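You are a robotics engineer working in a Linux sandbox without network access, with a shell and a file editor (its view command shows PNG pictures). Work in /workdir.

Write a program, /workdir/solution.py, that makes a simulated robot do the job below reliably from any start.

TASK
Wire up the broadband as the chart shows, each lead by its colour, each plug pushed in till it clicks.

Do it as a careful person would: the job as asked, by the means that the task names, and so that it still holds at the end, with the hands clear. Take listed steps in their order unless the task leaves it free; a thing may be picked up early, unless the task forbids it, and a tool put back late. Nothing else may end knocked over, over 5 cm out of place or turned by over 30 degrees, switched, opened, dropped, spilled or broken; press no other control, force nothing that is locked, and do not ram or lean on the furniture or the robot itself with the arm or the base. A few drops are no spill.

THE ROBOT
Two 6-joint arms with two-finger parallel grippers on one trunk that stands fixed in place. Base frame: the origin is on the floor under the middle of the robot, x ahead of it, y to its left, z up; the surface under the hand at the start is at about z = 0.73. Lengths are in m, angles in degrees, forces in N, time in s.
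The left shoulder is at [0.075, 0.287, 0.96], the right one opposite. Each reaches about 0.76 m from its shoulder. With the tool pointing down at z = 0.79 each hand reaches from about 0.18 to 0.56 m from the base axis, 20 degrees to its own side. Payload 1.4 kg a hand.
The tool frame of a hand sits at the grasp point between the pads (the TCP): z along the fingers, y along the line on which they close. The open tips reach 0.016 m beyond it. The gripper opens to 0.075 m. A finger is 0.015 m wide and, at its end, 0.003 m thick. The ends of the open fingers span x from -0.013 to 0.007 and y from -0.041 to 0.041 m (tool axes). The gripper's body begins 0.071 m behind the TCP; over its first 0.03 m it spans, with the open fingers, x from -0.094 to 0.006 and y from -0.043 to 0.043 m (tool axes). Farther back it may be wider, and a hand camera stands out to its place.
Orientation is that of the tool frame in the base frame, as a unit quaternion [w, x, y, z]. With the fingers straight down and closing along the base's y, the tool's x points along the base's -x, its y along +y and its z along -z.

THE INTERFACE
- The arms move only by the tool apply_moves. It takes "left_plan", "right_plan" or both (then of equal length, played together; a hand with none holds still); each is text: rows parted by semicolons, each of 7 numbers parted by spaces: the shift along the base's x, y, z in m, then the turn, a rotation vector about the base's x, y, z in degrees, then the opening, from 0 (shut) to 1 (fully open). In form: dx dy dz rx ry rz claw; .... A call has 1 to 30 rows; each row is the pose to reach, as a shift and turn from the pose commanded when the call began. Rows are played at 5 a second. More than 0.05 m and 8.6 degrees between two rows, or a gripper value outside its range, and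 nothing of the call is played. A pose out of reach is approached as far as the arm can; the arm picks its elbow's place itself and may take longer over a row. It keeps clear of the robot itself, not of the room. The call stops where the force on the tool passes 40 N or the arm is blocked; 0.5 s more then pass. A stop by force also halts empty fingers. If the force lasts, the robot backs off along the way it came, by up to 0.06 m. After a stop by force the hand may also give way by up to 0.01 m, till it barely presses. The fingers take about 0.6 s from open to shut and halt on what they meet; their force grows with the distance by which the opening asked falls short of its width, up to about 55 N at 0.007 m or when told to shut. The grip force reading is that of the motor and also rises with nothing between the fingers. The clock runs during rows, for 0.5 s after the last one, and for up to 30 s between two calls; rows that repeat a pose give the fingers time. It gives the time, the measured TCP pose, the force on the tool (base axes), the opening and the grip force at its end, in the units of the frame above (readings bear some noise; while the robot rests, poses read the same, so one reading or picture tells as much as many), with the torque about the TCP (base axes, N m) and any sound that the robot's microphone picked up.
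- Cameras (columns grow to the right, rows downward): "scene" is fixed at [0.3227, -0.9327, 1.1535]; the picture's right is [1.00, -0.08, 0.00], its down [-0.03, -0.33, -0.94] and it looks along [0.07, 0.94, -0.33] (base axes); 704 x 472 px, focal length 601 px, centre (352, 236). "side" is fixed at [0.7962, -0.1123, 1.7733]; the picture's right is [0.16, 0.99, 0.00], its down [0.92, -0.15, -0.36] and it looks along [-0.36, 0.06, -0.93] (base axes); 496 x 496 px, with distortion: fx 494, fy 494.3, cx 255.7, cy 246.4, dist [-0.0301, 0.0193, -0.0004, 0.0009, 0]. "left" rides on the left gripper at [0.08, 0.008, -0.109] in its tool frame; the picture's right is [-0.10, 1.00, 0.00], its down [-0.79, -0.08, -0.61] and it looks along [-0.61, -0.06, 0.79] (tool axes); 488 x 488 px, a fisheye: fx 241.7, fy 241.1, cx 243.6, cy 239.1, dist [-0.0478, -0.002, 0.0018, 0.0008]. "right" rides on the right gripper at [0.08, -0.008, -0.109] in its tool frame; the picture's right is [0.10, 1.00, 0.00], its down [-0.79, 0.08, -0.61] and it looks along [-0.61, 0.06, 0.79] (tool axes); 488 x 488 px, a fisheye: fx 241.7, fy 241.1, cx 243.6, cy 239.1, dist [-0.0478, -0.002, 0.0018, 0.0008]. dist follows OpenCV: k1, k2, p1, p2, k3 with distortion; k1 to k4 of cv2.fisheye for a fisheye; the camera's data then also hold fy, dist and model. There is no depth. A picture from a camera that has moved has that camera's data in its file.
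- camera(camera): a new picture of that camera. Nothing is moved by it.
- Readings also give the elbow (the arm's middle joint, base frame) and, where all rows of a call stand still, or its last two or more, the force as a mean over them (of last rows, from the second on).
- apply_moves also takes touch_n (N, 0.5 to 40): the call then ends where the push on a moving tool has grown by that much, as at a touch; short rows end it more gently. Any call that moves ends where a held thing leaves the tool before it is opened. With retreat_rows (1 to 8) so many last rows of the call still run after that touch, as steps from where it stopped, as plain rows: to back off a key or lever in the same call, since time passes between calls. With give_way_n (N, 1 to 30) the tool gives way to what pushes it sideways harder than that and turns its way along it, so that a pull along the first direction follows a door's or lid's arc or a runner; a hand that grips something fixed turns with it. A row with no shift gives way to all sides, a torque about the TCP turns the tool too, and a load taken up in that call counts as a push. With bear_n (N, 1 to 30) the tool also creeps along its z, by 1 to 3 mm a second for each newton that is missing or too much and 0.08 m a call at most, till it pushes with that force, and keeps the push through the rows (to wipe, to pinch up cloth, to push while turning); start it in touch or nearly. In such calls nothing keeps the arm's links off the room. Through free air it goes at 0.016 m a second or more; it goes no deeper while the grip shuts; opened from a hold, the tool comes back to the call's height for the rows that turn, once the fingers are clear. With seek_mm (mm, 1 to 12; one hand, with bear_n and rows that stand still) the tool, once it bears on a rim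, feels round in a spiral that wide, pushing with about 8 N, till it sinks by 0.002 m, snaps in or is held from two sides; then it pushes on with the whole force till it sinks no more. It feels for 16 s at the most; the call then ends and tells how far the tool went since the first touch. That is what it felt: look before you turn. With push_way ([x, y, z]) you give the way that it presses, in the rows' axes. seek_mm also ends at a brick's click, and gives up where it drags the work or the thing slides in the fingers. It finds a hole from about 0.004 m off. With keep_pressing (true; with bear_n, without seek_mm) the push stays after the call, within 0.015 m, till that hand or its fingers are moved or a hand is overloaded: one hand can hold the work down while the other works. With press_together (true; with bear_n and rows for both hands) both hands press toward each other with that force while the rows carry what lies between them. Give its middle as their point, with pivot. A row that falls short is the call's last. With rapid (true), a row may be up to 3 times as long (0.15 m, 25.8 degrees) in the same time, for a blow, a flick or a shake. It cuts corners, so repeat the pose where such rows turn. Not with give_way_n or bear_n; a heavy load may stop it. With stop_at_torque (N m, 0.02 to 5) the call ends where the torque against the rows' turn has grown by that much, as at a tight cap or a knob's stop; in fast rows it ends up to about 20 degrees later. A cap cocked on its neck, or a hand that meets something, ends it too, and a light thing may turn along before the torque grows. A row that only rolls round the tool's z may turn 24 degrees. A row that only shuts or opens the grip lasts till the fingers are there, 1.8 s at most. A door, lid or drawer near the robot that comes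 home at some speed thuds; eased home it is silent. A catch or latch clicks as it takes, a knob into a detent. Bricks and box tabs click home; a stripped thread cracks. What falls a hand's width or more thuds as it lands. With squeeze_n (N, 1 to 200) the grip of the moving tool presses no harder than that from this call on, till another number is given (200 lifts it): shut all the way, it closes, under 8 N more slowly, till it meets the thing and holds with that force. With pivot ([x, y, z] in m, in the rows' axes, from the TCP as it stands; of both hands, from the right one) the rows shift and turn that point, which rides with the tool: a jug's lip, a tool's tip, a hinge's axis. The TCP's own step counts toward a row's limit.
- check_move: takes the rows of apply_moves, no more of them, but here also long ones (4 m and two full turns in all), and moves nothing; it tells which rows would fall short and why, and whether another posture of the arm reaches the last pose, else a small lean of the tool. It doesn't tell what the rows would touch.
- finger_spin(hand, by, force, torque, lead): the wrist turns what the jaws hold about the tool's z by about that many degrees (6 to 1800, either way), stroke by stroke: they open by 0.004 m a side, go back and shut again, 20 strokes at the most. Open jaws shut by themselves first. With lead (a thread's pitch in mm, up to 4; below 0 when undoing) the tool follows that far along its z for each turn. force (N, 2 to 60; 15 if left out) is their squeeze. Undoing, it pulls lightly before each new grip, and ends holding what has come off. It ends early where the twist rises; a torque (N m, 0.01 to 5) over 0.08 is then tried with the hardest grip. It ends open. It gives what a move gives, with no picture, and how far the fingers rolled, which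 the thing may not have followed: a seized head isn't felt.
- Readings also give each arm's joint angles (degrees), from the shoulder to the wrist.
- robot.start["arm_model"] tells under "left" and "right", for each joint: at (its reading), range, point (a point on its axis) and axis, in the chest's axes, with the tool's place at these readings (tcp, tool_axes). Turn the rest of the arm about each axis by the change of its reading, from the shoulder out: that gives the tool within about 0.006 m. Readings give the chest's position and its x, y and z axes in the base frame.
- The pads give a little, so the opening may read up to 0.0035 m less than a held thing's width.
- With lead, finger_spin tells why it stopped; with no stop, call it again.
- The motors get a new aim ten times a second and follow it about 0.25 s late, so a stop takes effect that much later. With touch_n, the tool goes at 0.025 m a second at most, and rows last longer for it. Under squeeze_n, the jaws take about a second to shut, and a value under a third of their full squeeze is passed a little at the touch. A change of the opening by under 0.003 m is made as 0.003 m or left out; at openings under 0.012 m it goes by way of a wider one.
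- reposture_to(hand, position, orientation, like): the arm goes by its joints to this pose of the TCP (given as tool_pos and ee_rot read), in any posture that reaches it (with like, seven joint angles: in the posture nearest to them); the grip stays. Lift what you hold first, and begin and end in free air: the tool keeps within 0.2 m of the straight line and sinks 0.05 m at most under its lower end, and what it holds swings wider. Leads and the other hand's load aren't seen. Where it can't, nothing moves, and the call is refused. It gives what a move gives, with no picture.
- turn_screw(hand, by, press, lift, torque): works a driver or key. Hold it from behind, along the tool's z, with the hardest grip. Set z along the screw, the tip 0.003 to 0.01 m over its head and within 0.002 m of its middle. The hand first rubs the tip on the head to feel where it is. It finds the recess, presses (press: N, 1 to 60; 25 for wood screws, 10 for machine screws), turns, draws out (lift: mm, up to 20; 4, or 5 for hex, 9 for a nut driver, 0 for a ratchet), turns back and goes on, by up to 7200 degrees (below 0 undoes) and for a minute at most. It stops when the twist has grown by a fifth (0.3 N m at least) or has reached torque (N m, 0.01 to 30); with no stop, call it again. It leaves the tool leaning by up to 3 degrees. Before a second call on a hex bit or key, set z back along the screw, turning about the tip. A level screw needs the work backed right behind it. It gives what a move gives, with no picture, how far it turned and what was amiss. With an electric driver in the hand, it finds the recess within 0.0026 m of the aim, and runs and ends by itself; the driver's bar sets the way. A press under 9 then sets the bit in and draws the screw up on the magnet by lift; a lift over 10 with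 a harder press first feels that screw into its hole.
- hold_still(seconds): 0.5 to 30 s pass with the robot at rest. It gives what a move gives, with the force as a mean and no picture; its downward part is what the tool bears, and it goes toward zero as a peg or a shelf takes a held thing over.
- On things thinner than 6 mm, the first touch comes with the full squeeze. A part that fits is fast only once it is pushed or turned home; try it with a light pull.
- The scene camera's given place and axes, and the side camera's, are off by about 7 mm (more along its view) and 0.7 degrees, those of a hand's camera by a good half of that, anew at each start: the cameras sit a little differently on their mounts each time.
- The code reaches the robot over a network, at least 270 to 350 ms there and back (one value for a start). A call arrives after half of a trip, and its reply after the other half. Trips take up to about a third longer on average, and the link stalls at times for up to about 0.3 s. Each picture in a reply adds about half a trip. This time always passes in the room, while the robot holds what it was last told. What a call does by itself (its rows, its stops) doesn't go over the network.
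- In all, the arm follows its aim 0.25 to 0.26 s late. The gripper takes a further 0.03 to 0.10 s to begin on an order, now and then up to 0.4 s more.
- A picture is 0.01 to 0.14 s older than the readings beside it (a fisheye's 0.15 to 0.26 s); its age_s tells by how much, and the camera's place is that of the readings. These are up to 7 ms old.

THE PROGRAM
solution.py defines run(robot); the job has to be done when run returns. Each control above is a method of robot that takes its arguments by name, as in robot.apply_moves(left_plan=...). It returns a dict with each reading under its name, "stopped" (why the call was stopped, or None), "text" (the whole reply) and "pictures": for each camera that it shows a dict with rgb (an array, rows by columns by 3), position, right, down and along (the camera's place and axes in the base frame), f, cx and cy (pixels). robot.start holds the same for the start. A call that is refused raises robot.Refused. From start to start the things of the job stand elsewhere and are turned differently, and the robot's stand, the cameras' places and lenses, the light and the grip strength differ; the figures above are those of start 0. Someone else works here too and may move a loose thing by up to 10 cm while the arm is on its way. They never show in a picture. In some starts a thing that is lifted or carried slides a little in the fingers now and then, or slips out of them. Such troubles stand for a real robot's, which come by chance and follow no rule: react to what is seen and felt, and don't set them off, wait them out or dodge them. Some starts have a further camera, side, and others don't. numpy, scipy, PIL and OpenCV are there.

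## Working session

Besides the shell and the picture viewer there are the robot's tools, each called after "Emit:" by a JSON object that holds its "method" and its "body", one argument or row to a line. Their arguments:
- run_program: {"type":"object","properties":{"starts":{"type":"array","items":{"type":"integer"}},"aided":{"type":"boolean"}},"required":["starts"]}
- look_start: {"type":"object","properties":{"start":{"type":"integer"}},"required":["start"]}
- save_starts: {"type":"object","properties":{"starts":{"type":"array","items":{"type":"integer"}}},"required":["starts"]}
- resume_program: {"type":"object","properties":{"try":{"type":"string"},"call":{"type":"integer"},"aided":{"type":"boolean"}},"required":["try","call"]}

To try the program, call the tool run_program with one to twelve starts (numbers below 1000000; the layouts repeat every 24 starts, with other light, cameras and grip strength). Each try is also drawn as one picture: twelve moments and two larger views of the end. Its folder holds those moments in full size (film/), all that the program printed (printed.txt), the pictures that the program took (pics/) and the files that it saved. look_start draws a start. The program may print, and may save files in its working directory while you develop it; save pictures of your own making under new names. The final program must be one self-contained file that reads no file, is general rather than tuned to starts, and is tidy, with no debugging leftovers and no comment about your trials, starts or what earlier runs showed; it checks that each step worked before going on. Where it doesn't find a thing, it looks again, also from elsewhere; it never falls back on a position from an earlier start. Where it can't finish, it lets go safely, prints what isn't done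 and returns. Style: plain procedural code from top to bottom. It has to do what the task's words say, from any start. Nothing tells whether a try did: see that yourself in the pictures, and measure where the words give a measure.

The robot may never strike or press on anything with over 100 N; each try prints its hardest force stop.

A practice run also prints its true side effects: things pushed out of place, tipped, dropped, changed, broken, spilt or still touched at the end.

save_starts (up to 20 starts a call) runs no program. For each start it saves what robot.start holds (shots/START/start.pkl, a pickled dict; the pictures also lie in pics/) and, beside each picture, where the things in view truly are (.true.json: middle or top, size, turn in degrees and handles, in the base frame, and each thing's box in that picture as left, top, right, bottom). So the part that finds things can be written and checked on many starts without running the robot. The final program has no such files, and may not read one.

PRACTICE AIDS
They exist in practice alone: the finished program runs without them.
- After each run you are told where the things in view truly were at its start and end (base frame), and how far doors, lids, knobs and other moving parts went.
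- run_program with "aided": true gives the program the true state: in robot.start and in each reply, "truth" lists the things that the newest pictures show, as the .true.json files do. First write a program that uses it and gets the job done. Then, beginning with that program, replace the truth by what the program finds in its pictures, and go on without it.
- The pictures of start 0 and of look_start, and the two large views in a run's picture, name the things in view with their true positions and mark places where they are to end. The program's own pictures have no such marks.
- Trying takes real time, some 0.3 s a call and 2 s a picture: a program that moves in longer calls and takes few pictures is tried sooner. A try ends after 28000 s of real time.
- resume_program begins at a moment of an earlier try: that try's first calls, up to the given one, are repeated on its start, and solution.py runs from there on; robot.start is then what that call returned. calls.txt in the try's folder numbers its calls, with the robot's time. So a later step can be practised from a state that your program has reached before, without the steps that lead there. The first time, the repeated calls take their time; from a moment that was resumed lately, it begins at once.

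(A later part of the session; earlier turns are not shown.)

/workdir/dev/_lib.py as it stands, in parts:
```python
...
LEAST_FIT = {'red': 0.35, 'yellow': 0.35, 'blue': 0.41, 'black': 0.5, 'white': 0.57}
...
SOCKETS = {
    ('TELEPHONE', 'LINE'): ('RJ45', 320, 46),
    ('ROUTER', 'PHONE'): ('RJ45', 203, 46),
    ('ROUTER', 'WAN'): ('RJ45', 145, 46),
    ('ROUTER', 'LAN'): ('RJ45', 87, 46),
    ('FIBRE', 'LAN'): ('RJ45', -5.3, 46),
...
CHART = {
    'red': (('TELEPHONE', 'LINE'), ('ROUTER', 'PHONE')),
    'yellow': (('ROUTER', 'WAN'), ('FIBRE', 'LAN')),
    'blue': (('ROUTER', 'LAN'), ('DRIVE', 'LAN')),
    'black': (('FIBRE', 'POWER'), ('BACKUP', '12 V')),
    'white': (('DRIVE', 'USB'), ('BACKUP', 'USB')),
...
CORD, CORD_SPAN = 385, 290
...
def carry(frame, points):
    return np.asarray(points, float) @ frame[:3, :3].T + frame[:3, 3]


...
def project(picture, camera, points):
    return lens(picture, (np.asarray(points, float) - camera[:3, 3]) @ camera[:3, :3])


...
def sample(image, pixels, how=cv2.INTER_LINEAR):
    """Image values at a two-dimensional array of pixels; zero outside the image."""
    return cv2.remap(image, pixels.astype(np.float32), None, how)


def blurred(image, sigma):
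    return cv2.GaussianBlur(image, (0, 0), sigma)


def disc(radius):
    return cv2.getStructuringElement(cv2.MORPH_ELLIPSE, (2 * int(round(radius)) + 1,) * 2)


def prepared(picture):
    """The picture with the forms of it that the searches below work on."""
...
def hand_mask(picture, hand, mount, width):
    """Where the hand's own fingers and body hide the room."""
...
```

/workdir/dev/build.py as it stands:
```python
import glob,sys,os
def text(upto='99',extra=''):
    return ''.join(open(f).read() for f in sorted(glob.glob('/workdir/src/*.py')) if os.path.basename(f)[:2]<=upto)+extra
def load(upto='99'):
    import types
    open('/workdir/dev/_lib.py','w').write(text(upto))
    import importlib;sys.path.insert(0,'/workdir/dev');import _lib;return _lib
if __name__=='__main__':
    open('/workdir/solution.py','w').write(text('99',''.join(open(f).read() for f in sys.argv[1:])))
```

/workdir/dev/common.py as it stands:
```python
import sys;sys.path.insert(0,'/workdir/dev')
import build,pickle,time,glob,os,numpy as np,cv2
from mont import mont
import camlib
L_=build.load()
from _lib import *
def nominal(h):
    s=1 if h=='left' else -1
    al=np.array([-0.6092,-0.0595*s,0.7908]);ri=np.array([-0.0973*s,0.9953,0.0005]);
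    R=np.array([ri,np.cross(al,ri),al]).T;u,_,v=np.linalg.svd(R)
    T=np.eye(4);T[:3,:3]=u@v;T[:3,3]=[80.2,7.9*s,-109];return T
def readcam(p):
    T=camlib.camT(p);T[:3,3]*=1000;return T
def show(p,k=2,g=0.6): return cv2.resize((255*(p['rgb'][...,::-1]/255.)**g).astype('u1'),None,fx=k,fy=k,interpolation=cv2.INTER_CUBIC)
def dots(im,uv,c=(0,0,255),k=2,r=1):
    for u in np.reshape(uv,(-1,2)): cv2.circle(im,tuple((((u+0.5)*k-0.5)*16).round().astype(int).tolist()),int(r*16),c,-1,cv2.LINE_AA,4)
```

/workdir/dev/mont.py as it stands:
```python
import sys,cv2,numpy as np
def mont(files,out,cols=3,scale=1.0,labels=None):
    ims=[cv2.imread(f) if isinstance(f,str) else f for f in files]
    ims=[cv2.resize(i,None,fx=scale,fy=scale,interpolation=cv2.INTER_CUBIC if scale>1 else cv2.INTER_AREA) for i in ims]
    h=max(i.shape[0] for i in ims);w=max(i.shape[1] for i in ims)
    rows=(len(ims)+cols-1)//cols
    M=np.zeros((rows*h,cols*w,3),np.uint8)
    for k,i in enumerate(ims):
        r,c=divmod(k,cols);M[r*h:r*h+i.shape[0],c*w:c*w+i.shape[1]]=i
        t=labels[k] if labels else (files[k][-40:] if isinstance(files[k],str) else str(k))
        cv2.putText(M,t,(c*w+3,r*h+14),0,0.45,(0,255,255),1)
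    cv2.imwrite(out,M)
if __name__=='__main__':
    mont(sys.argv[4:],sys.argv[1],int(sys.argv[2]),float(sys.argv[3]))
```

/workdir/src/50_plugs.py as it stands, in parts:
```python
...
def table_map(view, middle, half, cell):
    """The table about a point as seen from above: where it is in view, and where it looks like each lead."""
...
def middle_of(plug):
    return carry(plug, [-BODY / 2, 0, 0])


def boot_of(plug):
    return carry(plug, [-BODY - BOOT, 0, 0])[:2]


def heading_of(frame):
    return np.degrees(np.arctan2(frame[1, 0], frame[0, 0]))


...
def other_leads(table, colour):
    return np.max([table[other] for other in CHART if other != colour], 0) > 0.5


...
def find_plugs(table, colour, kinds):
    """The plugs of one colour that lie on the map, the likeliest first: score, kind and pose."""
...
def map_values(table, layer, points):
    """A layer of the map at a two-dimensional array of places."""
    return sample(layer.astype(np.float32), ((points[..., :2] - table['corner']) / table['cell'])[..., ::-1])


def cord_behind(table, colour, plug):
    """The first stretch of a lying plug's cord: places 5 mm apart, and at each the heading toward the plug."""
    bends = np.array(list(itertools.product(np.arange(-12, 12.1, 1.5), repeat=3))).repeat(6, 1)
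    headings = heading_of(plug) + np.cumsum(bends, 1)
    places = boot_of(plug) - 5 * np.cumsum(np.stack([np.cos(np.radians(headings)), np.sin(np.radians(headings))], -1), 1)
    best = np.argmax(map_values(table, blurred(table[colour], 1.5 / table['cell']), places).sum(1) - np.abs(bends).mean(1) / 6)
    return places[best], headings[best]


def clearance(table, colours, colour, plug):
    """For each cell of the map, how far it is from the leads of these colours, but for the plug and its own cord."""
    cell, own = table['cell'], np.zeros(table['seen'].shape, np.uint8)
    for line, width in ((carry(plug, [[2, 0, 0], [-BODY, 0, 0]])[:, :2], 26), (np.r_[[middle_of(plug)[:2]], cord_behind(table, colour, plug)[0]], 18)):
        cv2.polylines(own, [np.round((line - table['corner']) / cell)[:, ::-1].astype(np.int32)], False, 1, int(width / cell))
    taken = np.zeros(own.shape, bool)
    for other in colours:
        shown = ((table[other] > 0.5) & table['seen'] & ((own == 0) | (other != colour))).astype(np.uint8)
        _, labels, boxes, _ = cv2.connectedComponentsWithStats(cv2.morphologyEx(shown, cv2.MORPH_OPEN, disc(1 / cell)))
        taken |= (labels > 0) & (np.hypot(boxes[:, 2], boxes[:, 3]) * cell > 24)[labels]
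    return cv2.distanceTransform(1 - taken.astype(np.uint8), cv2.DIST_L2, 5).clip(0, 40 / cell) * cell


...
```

View /workdir/view/a.png

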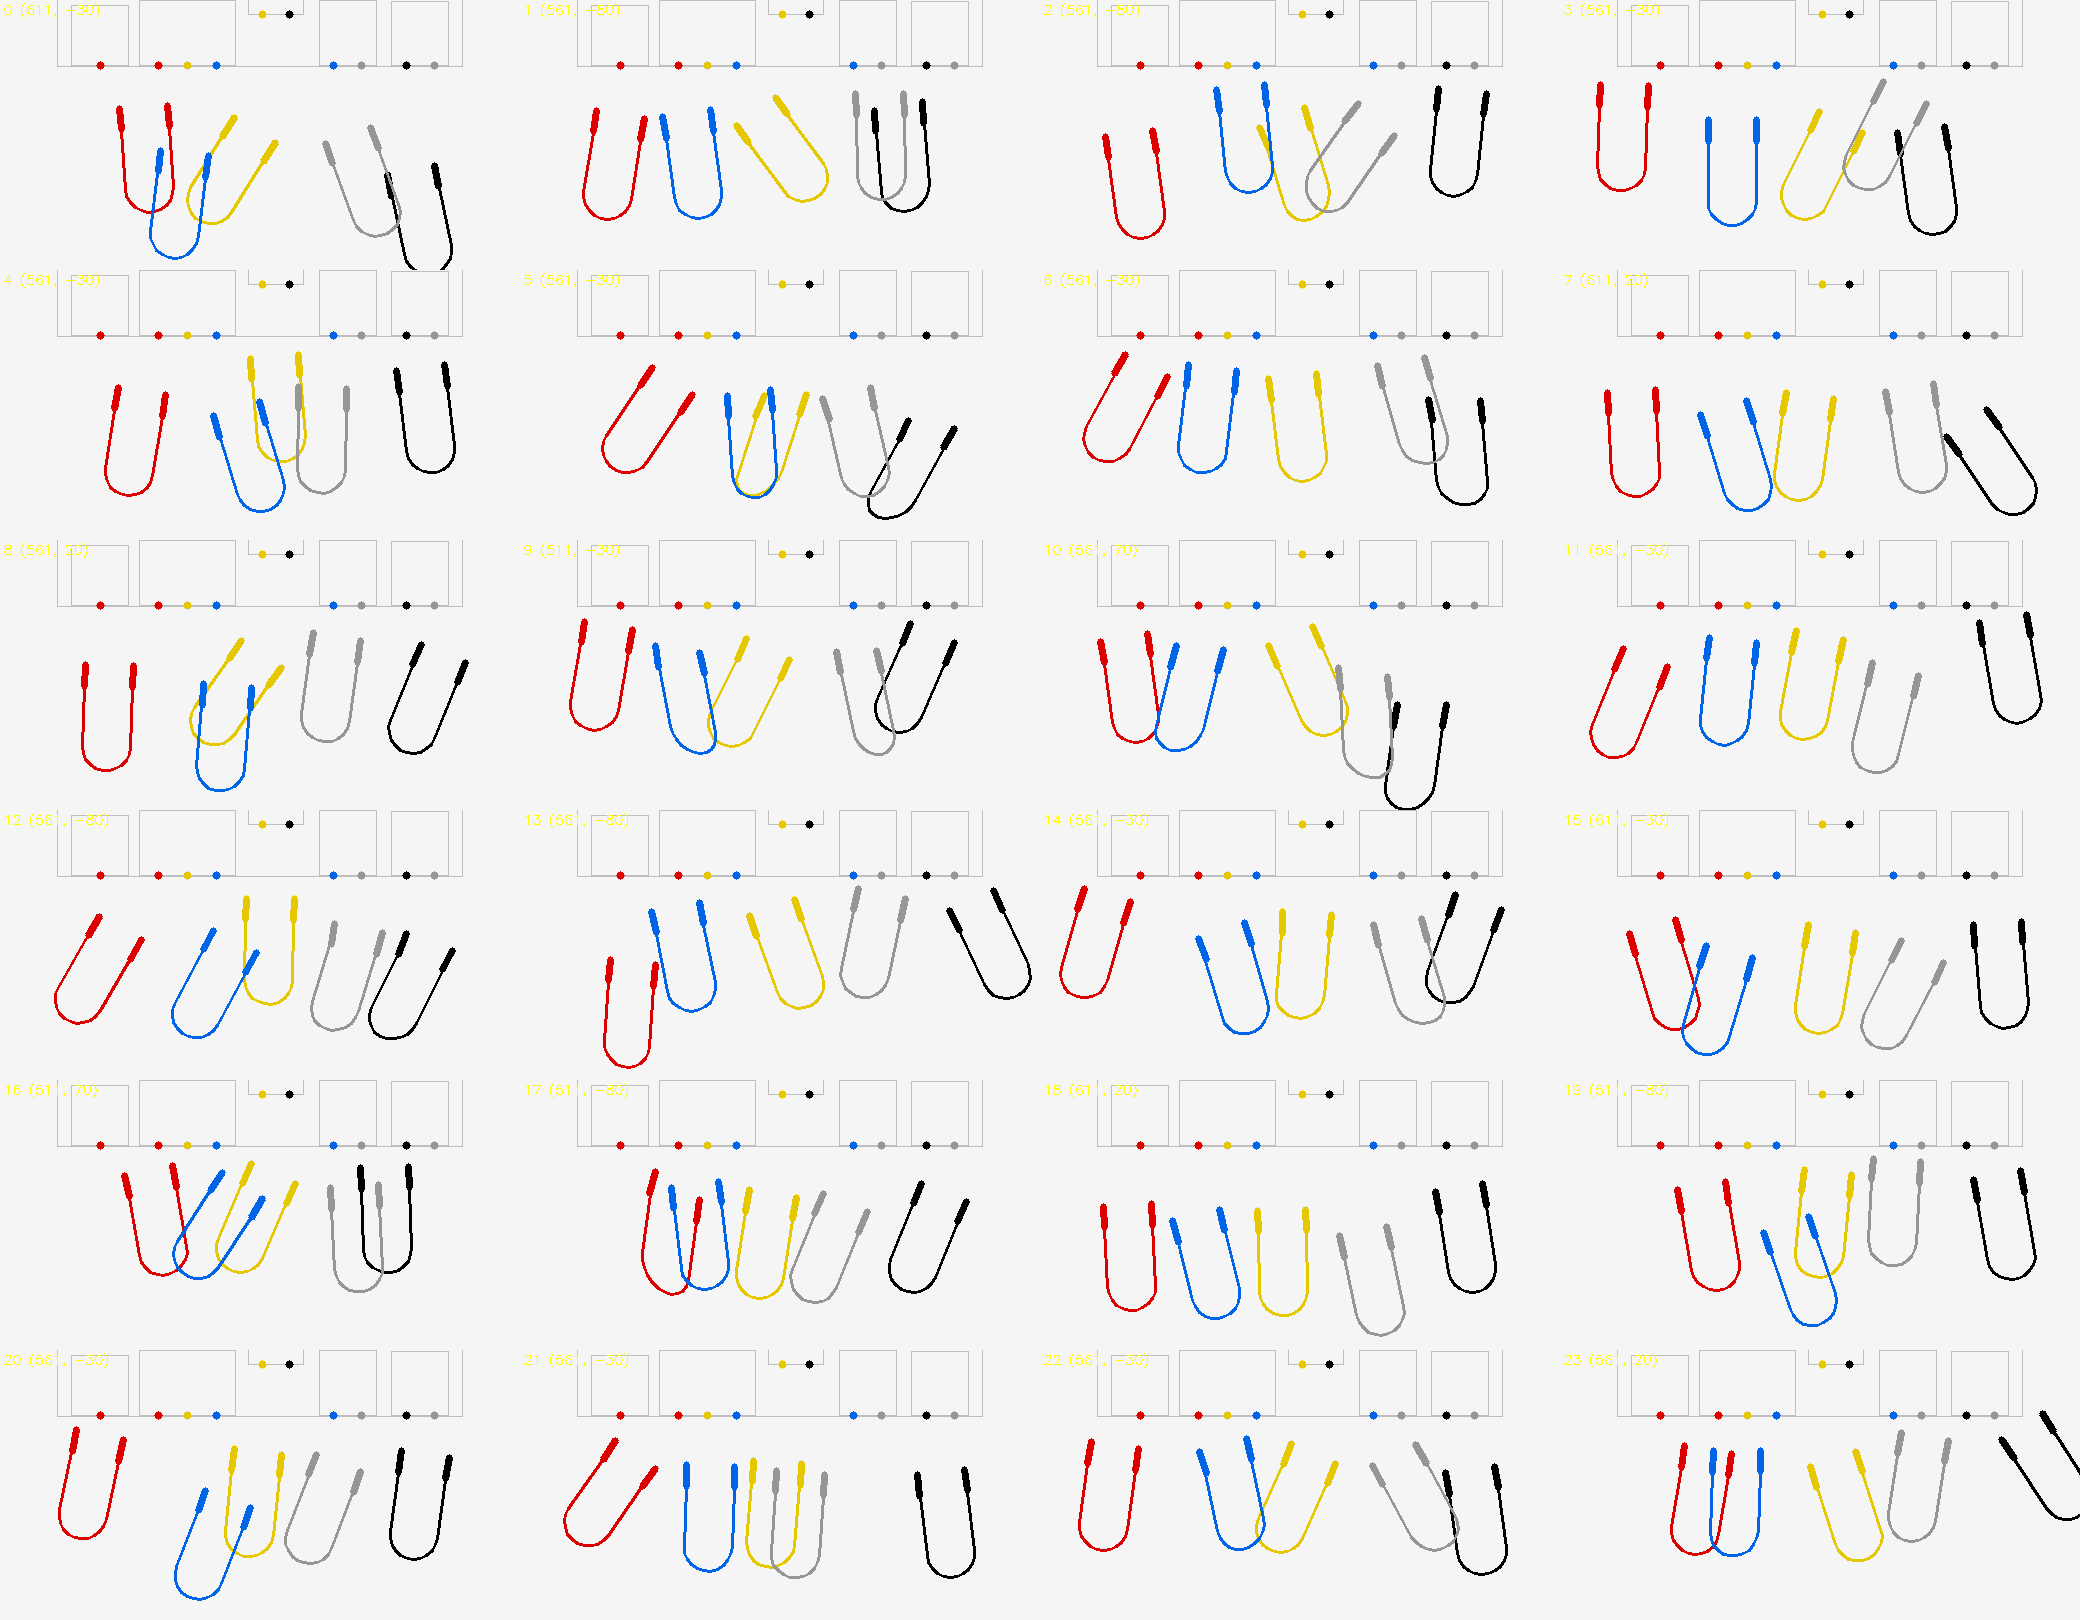

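```bash
cd /workdir && cp -r src /workdir/dev/src_v31 && python - <<'E'
import re
s=open('src/50_plugs.py').read()
a=s.index('def cord_behind');b=s.index('def clearance')
new='''def trace_cord(table, colour, start, heading, length=CORD):
    """Follows a cord from its plug for as long as it shows. Gives places 5 mm apart, and at each the heading toward the plug."""
    hidden = other_leads(table, colour) | ~table['seen']
    lack = 1 - blurred(np.where(hidden, 0.45, table[colour]).astype(np.float32), 1.3 / table['cell'])
    turns = np.arange(-20, 21, 4)
    lines, scores, best = np.array([[[*start, heading]]]), np.zeros(1), (0, np.zeros((0, 3)))
    for _ in range(int(length / 5)):
        headings = lines[:, -1, 2:] + turns
        places = lines[:, -1:, :2] - 5 * np.stack([np.cos(np.radians(headings)), np.sin(np.radians(headings))], -1)
        gains = 0.5 - map_values(table, lack - 0.6, places) - 0.6 - np.square(turns / 32)
        ends, totals = np.dstack([places, headings]).reshape(-1, 3), (scores[:, None] + gains).ravel()
        ranks = np.argsort(-totals)[:600]
        kept = ranks[np.sort(np.unique(np.round(ends[ranks] / (1.5, 1.5, 6)), axis=0, return_index=True)[1])[:120]]
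        lines, scores = np.concatenate([lines[kept // len(turns)], ends[kept, None]], 1), totals[kept]
        best = max(best, (scores[0], lines[0, 1:]), key=lambda line: line[0])
        if scores[0] < best[0] - 4:
            break
    return best[1][:, :2], best[1][:, 2]


def covers(table, colour, line):
    """Where other leads lie on a line: how far along it, and their colour."""
    points = (line[:-1, None] + np.diff(line, axis=0)[:, None] * np.linspace(0, 0.8, 5)[:, None]).reshape(1, -1, 2)
    way = np.r_[0, np.cumsum(np.linalg.norm(np.diff(points[0], axis=0), axis=1))]
    own = map_values(table, table[colour], points)[0]
    found = []
    for other in CHART:
        over = (map_values(table, table[other] * table['seen'], points)[0] > 0.6) & (own < 0.5)
        found += [(place, other) for place in way[1:][over[1:] & over[:-1]]]
    return sorted(found)


'''
s=s[:a]+new+s[a:]
open('src/50_plugs.py','w').write(s)
E
cat > dev/t_trace.py <<'E'
from common import *
ims=[];labs=[]
COL={'red':(0,0,255),'yellow':(0,220,255),'blue':(255,120,0),'black':(0,255,0),'white':(255,0,255)}
for run,I in eval(sys.argv[1]):
  L=pickle.load(open('/workdir/runs/%s/log.pkl'%run,'rb'))
  for i in (I or [i for i,e in enumerate(L) if e['tag']=='survey'][:4]):
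    e=L[i];p=prepared(e['pic']);v=dict(picture=p,camera=e['T'],hidden=cv2.dilate(hand_mask(p,e['h'],e['M'],e['w']).astype('u1'),np.ones((5,5)))>0)
    t0=time.time();T=table_map(v,[-170,e['T'][1,3]],[180,230],1.0)
    xs,ys=(T['corner'][j]+np.arange(T['seen'].shape[j])*T['cell'] for j in (0,1))
    im=(255*(sample(p['colour'],project(p,e['T'],np.stack(np.broadcast_arrays(xs[:,None],ys[None],7),-1)))/255)**0.7).astype('u1')[...,::-1].copy()
    px=lambda q:np.round((np.array(q)[...,:2]-T['corner'])/T['cell'])[...,::-1].astype(np.int32)
    tt=0;txt=''
    for c in CHART:
        for sc,k,plug,_ in find_plugs(T,c,list(dict.fromkeys(SOCKETS[s][0] for s in CHART[c]))):
            if sc<LEAST_FIT[c]: continue
            t1=time.time();pl,hd=trace_cord(T,c,boot_of(plug),heading_of(plug));tt+=time.time()-t1
            cv2.circle(im,tuple(px(middle_of(plug)).tolist()),3,COL[c],-1)
            for q in px(pl[::2]): cv2.circle(im,tuple(q.tolist()),1,COL[c],-1)
            line=np.r_[[plug[:2,3]],carry(plug,[[-x,0,0] for x in range(5,40,5)])[:,:2],pl]
            way=np.r_[0,np.cumsum(np.linalg.norm(np.diff(line,axis=0),axis=1))]
            for a,o in covers(T,c,line): cv2.circle(im,tuple(px([np.interp(a,way,line[:,0]),np.interp(a,way,line[:,1])]).tolist()),9,COL[o],1)
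    ims.append(im[::-1,::-1].copy());labs.append('%s#%d %.1fs trace %.1fs'%(run[4:],i,time.time()-t0,tt))
mont(ims,'/workdir/view/a.png',4,1,labs)
E
cd dev && python t_trace.py "[('018_start%d'%s,[]) for s in (10,0,2,3)]"
```

```text
(no output)
```

View /workdir/view/a.png

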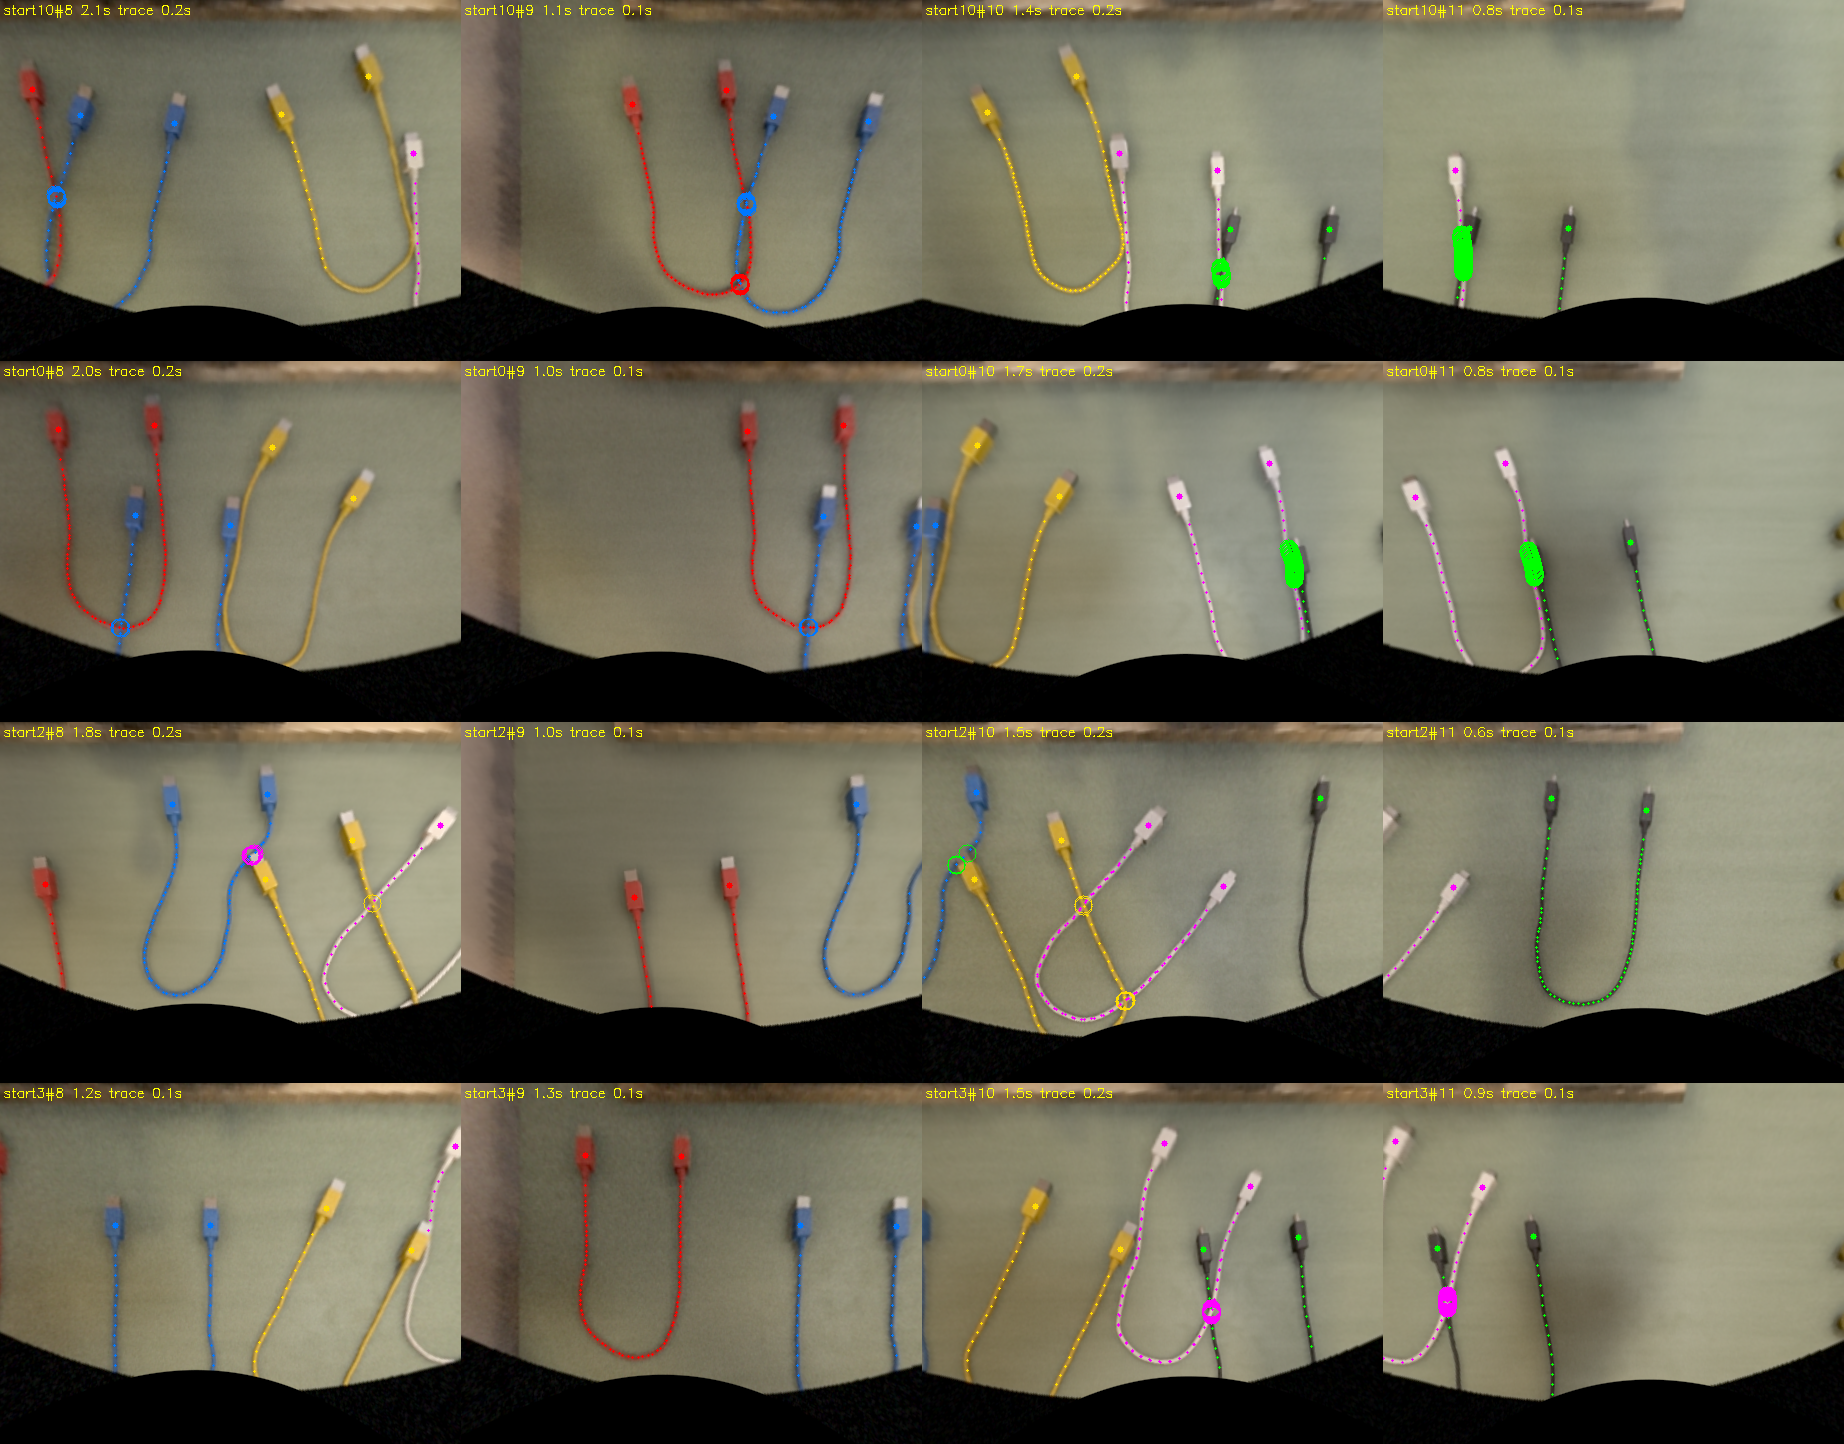

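```bash
cd /workdir && python - <<'E'
s=open('src/50_plugs.py').read()
s=s.replace('''    hidden = other_leads(table, colour) | ~table['seen']
    lack = 1 - blurred(np.where(hidden, 0.45, table[colour]).astype(np.float32), 1.3 / table['cell'])
''','''    shown = np.sqrt(blurred(table[colour] * table['seen'], 1.2 / table['cell']))
    hidden = cv2.dilate(other_leads(table, colour).astype(np.uint8), disc(1.5 / table['cell'])) | ~table['seen']
    evidence = np.maximum(shown, 0.3 * hidden)
''').replace("gains = 0.5 - map_values(table, lack - 0.6, places) - 0.6 - np.square(turns / 32)","gains = map_values(table, evidence, places) - 0.35 - np.square(turns / 32)")
s=s.replace("& (own < 0.5)","& (own < 0.2)")
open('src/50_plugs.py','w').write(s)
E
cd dev && python t_trace.py "[('018_start%d'%s,[8,10]) for s in (10,0,2,3,5,19)]+[('017_start%d'%s,[8,10]) for s in (13,14)]"
```

```text
(no output)
```

View /workdir/view/a.png

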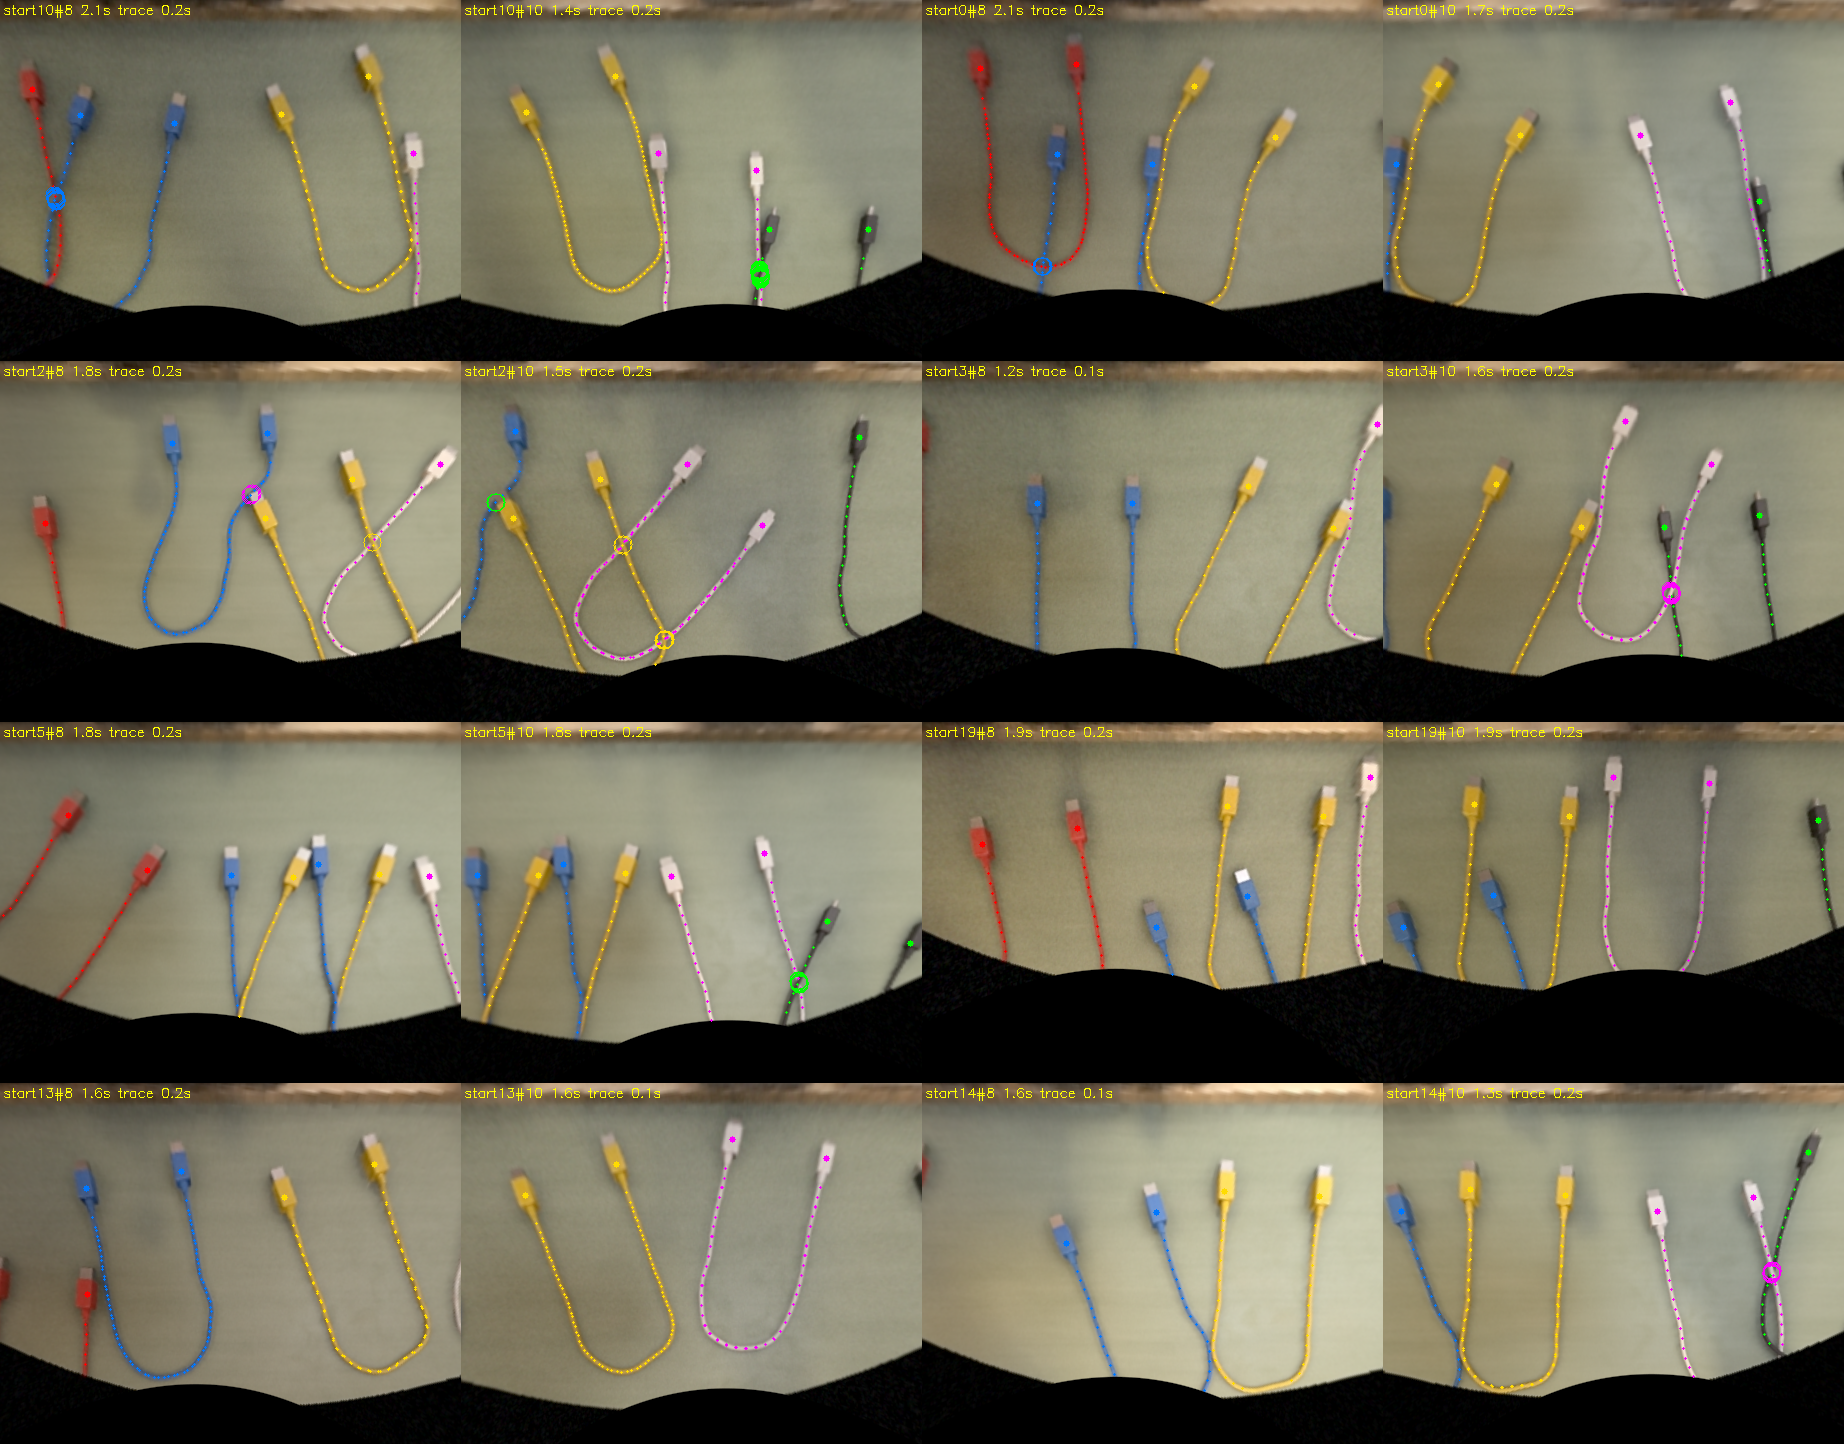

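```bash
cd /workdir/dev && cat t_find.py; grep -h "INSPECT" ../runs/018_*/log.txt | sed 's/.*nose//' | python3 -c "
import sys,re,numpy as np
A=np.array([[float(x) for x in re.findall(r'-?\d+\.?\d*',l)] for l in sys.stdin if 'pitch' in l]);A=A[np.abs(A[:,:2]).max(1)<8]
print(len(A),A.mean(0),A.std(0))"
```

```text
from t_map import *
from multiprocessing import Pool
COLS=sys.argv[2].split(',') if len(sys.argv)>2 else list(CHART)
def board_of(e):
    b=np.array(BOARD_NEAR[:2])+e['state']['errors'][:2];return pose((round((b[0]-11.3)/50)*50+11.3,round((b[1]-20)/50)*50+20,730))
def one(run):
    cv2.setNumThreads(1)
    L=pickle.load(open(run+'/log.pkl','rb'));R=[];last=None
    for i,e in enumerate(L):
        if e['tag'] not in('inspect','survey') or e.get('n',0)<4 or not e['truth']: continue
        if last is not None and np.linalg.norm(e['T'][:3,3]-last)<6: continue
        B=board_of(e);v=view_of(e);cam=last=e['T'][:3,3]
        T=table_map(v,[-160,cam[1]],[170,200],1.0) if e['tag']=='survey' else table_map(v,[cam[0]+10,cam[1]],[150,150],0.7)
        for c in COLS:
            if e['tag']=='inspect' and c!=COLOUR[e['socket']] and c not in('black','white'): continue
            kinds=list(dict.fromkeys(SOCKETS[s][0] for s in CHART[c]));F=find_plugs(T,c,kinds);used=set()
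            for t in e['truth']:
                if t['name']!=c+' plug': continue
                m=carry(inverse(B),np.array(t['centre'])*1000)
                at=m if m[2]<12 else cam+(m-cam)*(7-cam[2])/(m[2]-cam[2])
                d=[np.linalg.norm(middle_of(f[2])[:2]-at[:2]) for f in F];j=int(np.argmin(d)) if d and min(d)<(9 if m[2]<12 else 22) else None
                if j is not None: used.add(j)
                if m[2]>12:
                    if j is not None: R.append(('high',run[14:],i,e['tag'],c,F[j][0],m.round()))
                    continue
                g=m[:2]+np.array([[0,0],[22,0],[-22,0],[0,22],[0,-22]])*[1,1]
                g[:,0]=np.minimum(g[:,0],-6)
                if map_values(T,T['seen'],g[None]).min()<0.9: continue
                if j is None: R.append(('miss',run[14:],i,e['tag'],c,0,m.round()));continue
                f=F[j];a=carry(inverse(f[2]),m)-[(PLUGS[f[1]][2]-BODY-BOOT)/2,0,0]
                R.append(('hit',run[14:],i,e['tag'],c,f[0],m.round(),np.r_[a[:2],(t['yaw']+90-heading_of(f[2])+90)%180-90]))
            R+=[('false',run[14:],i,e['tag'],c,f[0],middle_of(f[2]).round()) for j,f in enumerate(F) if j not in used and f[0]>0.3]
    return R
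if __name__=='__main__':
    R=sum(Pool(2).map(one,sorted(sum([glob.glob('/workdir/runs/%s_*'%r) for r in sys.argv[1].split(',')],[]))),[])
    pickle.dump(R,open('find.pkl','wb'))
    for c in COLS:
        for tag in('survey','inspect'):
            H=[r for r in R if r[0]=='hit' and r[4]==c and r[3]==tag]
            if H: print(c,tag,len(H),'score',np.percentile([r[5] for r in H],[0,5,25,50]).round(2),'err med',np.median([r[7] for r in H],0).round(1),'p90',np.percentile(np.abs([r[7] for r in H]),90,axis=0).round(1))
    for r in R:
        if r[0]=='miss' or r[0]=='false' and r[5]>0.38 or r[0]=='hit' and r[5]<0.5: print(r[0],*r[1:5],'%.2f'%r[5],*r[6:7])
    print('high',np.sort([round(r[5],2) for r in R if r[0]=='high'])[-12:])
98 [-0.21040816  0.74346939 -0.32908163  0.36734694  0.69387755] [1.09575984 1.31849102 0.42228264 0.95177337 2.41343249]
```

```bash
cd /workdir/dev && python - <<'E'
import pickle,numpy as np
R=pickle.load(open('find.pkl','rb'))
Ls={}
for tag in('survey','inspect'):
    rows=[]
    for r in R:
        if r[0]=='hit' and r[3]==tag:
            if r[1] not in Ls: Ls[r[1]]=[e['T'] for e in pickle.load(open('/workdir/runs/%s/log.pkl'%r[1],'rb'))]
            cam=Ls[r[1]][r[2]][:3,3];rows.append([*(r[6][:2]-cam[:2]),r[5],*r[7]])
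    A=np.array(rows)
    for lo,hi in((0,60),(60,120),(120,220)):
        for x0,x1 in((-200,80),(80,160),(160,300)):
            B=A[(abs(A[:,1])>=lo)&(abs(A[:,1])<hi)&(A[:,0]>x0)&(A[:,0]<=x1)]
            if len(B)>3: print(tag,(lo,hi),(x0,x1),len(B),'score',B[:,2].mean().round(2),'mean',B[:,3:].mean(0).round(1),'p90',np.percentile(abs(B[:,3:]),90,axis=0).round(1))
E
```

```text
survey (0, 60) (-200, 80) 5 score 0.85 mean [-0.3  0.   0.2] p90 [1.9 0.1 1. ]
survey (0, 60) (80, 160) 27 score 0.83 mean [ 0.3 -0.   0.1] p90 [1.7 0.7 2. ]
survey (0, 60) (160, 300) 30 score 0.8 mean [ 0.2 -0.   0.3] p90 [1.5 0.7 2. ]
survey (60, 120) (-200, 80) 4 score 0.81 mean [-0.  -0.3  0.5] p90 [1.2 1.1 1. ]
survey (60, 120) (80, 160) 23 score 0.83 mean [-0.5  0.1  0.2] p90 [2.6 1.2 2. ]
survey (60, 120) (160, 300) 24 score 0.78 mean [ 0.1  0.1 -0.5] p90 [2.7 1.  3.4]
survey (120, 220) (-200, 80) 5 score 0.81 mean [-0.  -0.2  0. ] p90 [1.5 1.2 1. ]
survey (120, 220) (80, 160) 20 score 0.84 mean [-0.2 -0.1 -0.2] p90 [1.7 1.7 2.1]
survey (120, 220) (160, 300) 25 score 0.77 mean [-0.   0.1  0.6] p90 [2.3 0.9 4.2]
inspect (0, 60) (-200, 80) 67 score 0.83 mean [-0.4 -0.1 -3. ] p90 [1.9 2.1 2. ]
inspect (0, 60) (80, 160) 35 score 0.82 mean [ 0.4  0.1 -0.5] p90 [2.  1.2 2.6]
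inspect (60, 120) (-200, 80) 25 score 0.84 mean [-0.2 -0.  -3.3] p90 [1.5 2.  2. ]
inspect (60, 120) (80, 160) 38 score 0.85 mean [ 0.1  0.3 -1.3] p90 [1.8 1.2 2. ]
inspect (120, 220) (-200, 80) 6 score 0.8 mean [0.8 0.4 1. ] p90 [2.  2.8 2.5]
```

```bash
cd /workdir/dev && python - <<'E'
import re,glob,numpy as np
rows=[]
for f in sorted(glob.glob('/workdir/runs/018_*/log.txt')):
    cur=[]
    for l in open(f):
        if 'mv set_astride' in l:
            m=re.search(r'short \[(.*?)\] F \[(.*?)\]',l);cur.append([float(x) for x in m[1].split()][:3]+[float(x) for x in m[2].split()])
            if 'stopped in' in l: print(f[14:26],l[:330].strip())
        elif 'GRIP' in l:
            if len(cur)==3: rows.append((f[14:26],l.split(']')[0],np.array(cur),l.split('GRIP')[1].strip()))
            cur=[]
A=np.array([r[2] for r in rows])
np.set_printoptions(precision=1,suppress=True,linewidth=200)
for k in range(3): print(k,np.percentile(A[:,k],[2,10,50,90,98],axis=0).T.tolist().__repr__()[:0],'\n',np.percentile(A[:,k],[3,10,50,90,97],axis=0).T)
for r in rows:
    if np.abs(r[2][1,:3]).max()>4.5 or np.abs(r[2][2,:3]).max()>5: print(r[0],r[1],r[2][:,:3].tolist(),r[2][:,5],r[3])
E
```

```text
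018_start10/ [426 733s]   mv set_astride l 4 [ -1.46  -0.12 -46.08   0.19   0.43   0.62] short [  5.24  -1.82 -51.88  -0.18  -2.04   1.55] F [-0.3  0.4  2.8] w 17.9/18 g0  ['stopped in row 4 (left hand): the arm was blocked (hand on something outside); the commanded pose is now the measured one']
018_start19/ [64 98s]   mv set_astride l 2 [ 0.85 -0.76 -9.86  0.01 -0.14  0.1 ] short [ 0.95 -0.66 -2.96 -0.09 -0.29  0.07] F [-0.4  0.3  1.9] w 31.1/31 g0  ['stopped in row 2 (left hand): the force on the tool passed its limit at 40 N (the readings are from after the stop); the commanded pose is now the measured one']
018_start2/l [126 206s]   mv set_astride r 2 [ 2.1   0.29 -8.73 -0.04 -0.26  0.03] short [ 1.9  -0.71 -3.63 -0.   -0.25 -0.07] F [-0.6 -0.6  1.5] w 32.5/32 g0  ['stopped in row 2 (right hand): the force on the tool passed its limit at 40 N (the readings are from after the stop); the commanded pose is now the measured one']
018_start3/l [39 58s]   mv set_astride r 2 [  0.39  -0.15 -10.59  -0.2    0.11  -0.07] short [ 1.79 -0.25 -3.19 -0.07 -0.39 -0.04] F [0.  0.1 0.5] w 28.1/28 g0  ['stopped in row 2 (right hand): the force on the tool passed its limit at 40 N (the readings are from after the stop); the commanded pose is now the measured one']
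018_start5/l [127 208s]   mv set_astride r 2 [  1.23  -0.15 -10.4    0.12   0.04   0.11] short [ 1.53 -0.05 -3.4   0.12 -0.11 -0.01] F [-1.1  0.4  0.6] w 28.1/28 g0  ['stopped in row 2 (right hand): the force on the tool passed its limit at 40 N (the readings are from after the stop); the commanded pose is now the measured one']
0  
 [[ -3.   -2.1  -1.    0.7   1.3]
 [ -2.5  -1.8  -0.1   1.4   1.9]
 [-14.5  -6.6  -3.6  -1.6  -0.5]
 [ -4.2  -1.7  -0.1   1.5   3.6]
 [ -1.1  -0.9   0.3   1.8   3.9]
 [ -0.9  -0.3   0.8   2.5   4.8]]
1  
 [[ -2.1  -1.1   0.4   1.4   2.2]
 [ -2.2  -1.2  -0.    0.9   1.6]
 [-27.1  -1.7   0.2   1.5   1.9]
 [ -7.4  -3.7  -0.4   0.8   2.2]
 [ -1.9  -1.4   0.    1.3   2.9]
 [ -1.5  -0.2   0.8   2.2  13.4]]
2  
 [[ -2.7  -1.1   0.1   1.4   1.9]
 [ -2.   -1.   -0.    0.8   1.7]
 [-34.6  -5.9  -2.8  -2.1  -0.2]
 [-10.8  -4.9  -1.8  -0.    0.6]
 [ -2.7  -1.7  -0.1   1.7   2.2]
 [  0.6   1.5   3.4   8.   25.4]]
018_start10/ [127 204s [[0.38, -1.66, -2.7], [0.65, -0.5, 0.85], [-0.81, -0.87, -5.79]] [0.1 0.7 3.2] right width 2.2 pitch 0 off [0.72 0.01 4.36]
018_start10/ [270 453s [[-1.16, -0.03, -4.88], [-0.04, 0.33, -0.54], [-1.05, -1.09, -5.91]] [ 1.4 -0.1  5. ] left width 14.1 pitch 36 off [3.09 0.44 4.77]
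018_start10/ [405 690s [[-0.62, 0.2, -5.46], [-2.08, 0.58, -8.54], [-4.05, 0.97, -14.53]] [ 0.8  4.4 10.2] left width 0.0 pitch 28 off [ 5.07 -0.52  4.76]
018_start10/ [416 711s [[-3.16, -6.07, -16.48], [-4.12, -6.98, -27.56], [-4.4, -8.59, -35.85]] [ 6.2 15.2 27.2] left width 0.0 pitch 36 off [18.91  4.77 29.56]
018_start10/ [427 735s [[-1.92, -0.31, -23.21], [-1.48, -0.11, -35.59], [5.24, -1.82, -51.88]] [ 9.5 20.8  2.8] left width 0.0 pitch 14 off [-0.44  0.91 47.1 ]
018_start10/ [437 754s [[-0.37, 0.43, -13.95], [-0.64, -1.48, -27.33], [-0.91, -2.49, -35.32]] [ 4.7 13.7 28.2] left width 0.0 pitch 36 off [10.66 11.61 14.86]
018_start10/ [448 774s [[0.63, -0.97, -12.34], [0.16, -3.48, -26.32], [-0.02, -4.08, -34.31]] [ 5.3 13.1 27. ] left width 0.0 pitch 36 off [ 9.37 10.68 14.45]
018_start10/ [459 798s [[-1.62, 1.28, -4.52], [-1.68, -1.63, -3.9], [-1.36, 0.46, -6.59]] [-1.   2.8  6.1] left width 0.0 pitch 14 off [ 3.39 -1.33  4.67]
018_start10/ [470 826s [[-3.7, 0.74, -16.96], [-4.15, 1.93, -27.05], [-4.13, 2.83, -34.44]] [ 4.7 13.3 25. ] left width 0.0 pitch 0 off [ 1.34 -8.81 25.47]
018_start3/l [244 386s [[-1.54, 0.74, -10.52], [-2.27, 3.71, -17.44], [1.47, 4.19, -21.55]] [ 3.9  8.5 11.9] left width 2.2 pitch 0 off [  1.35 -12.15  15.73]
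018_start3/l [366 570s [[-2.11, 0.85, -6.55], [-0.33, 0.31, -1.51], [-0.19, 0.29, -11.04]] [0.8 1.8 4.6] left width 14.0 pitch 14 off [ 2.09 -3.95  8.91]
```

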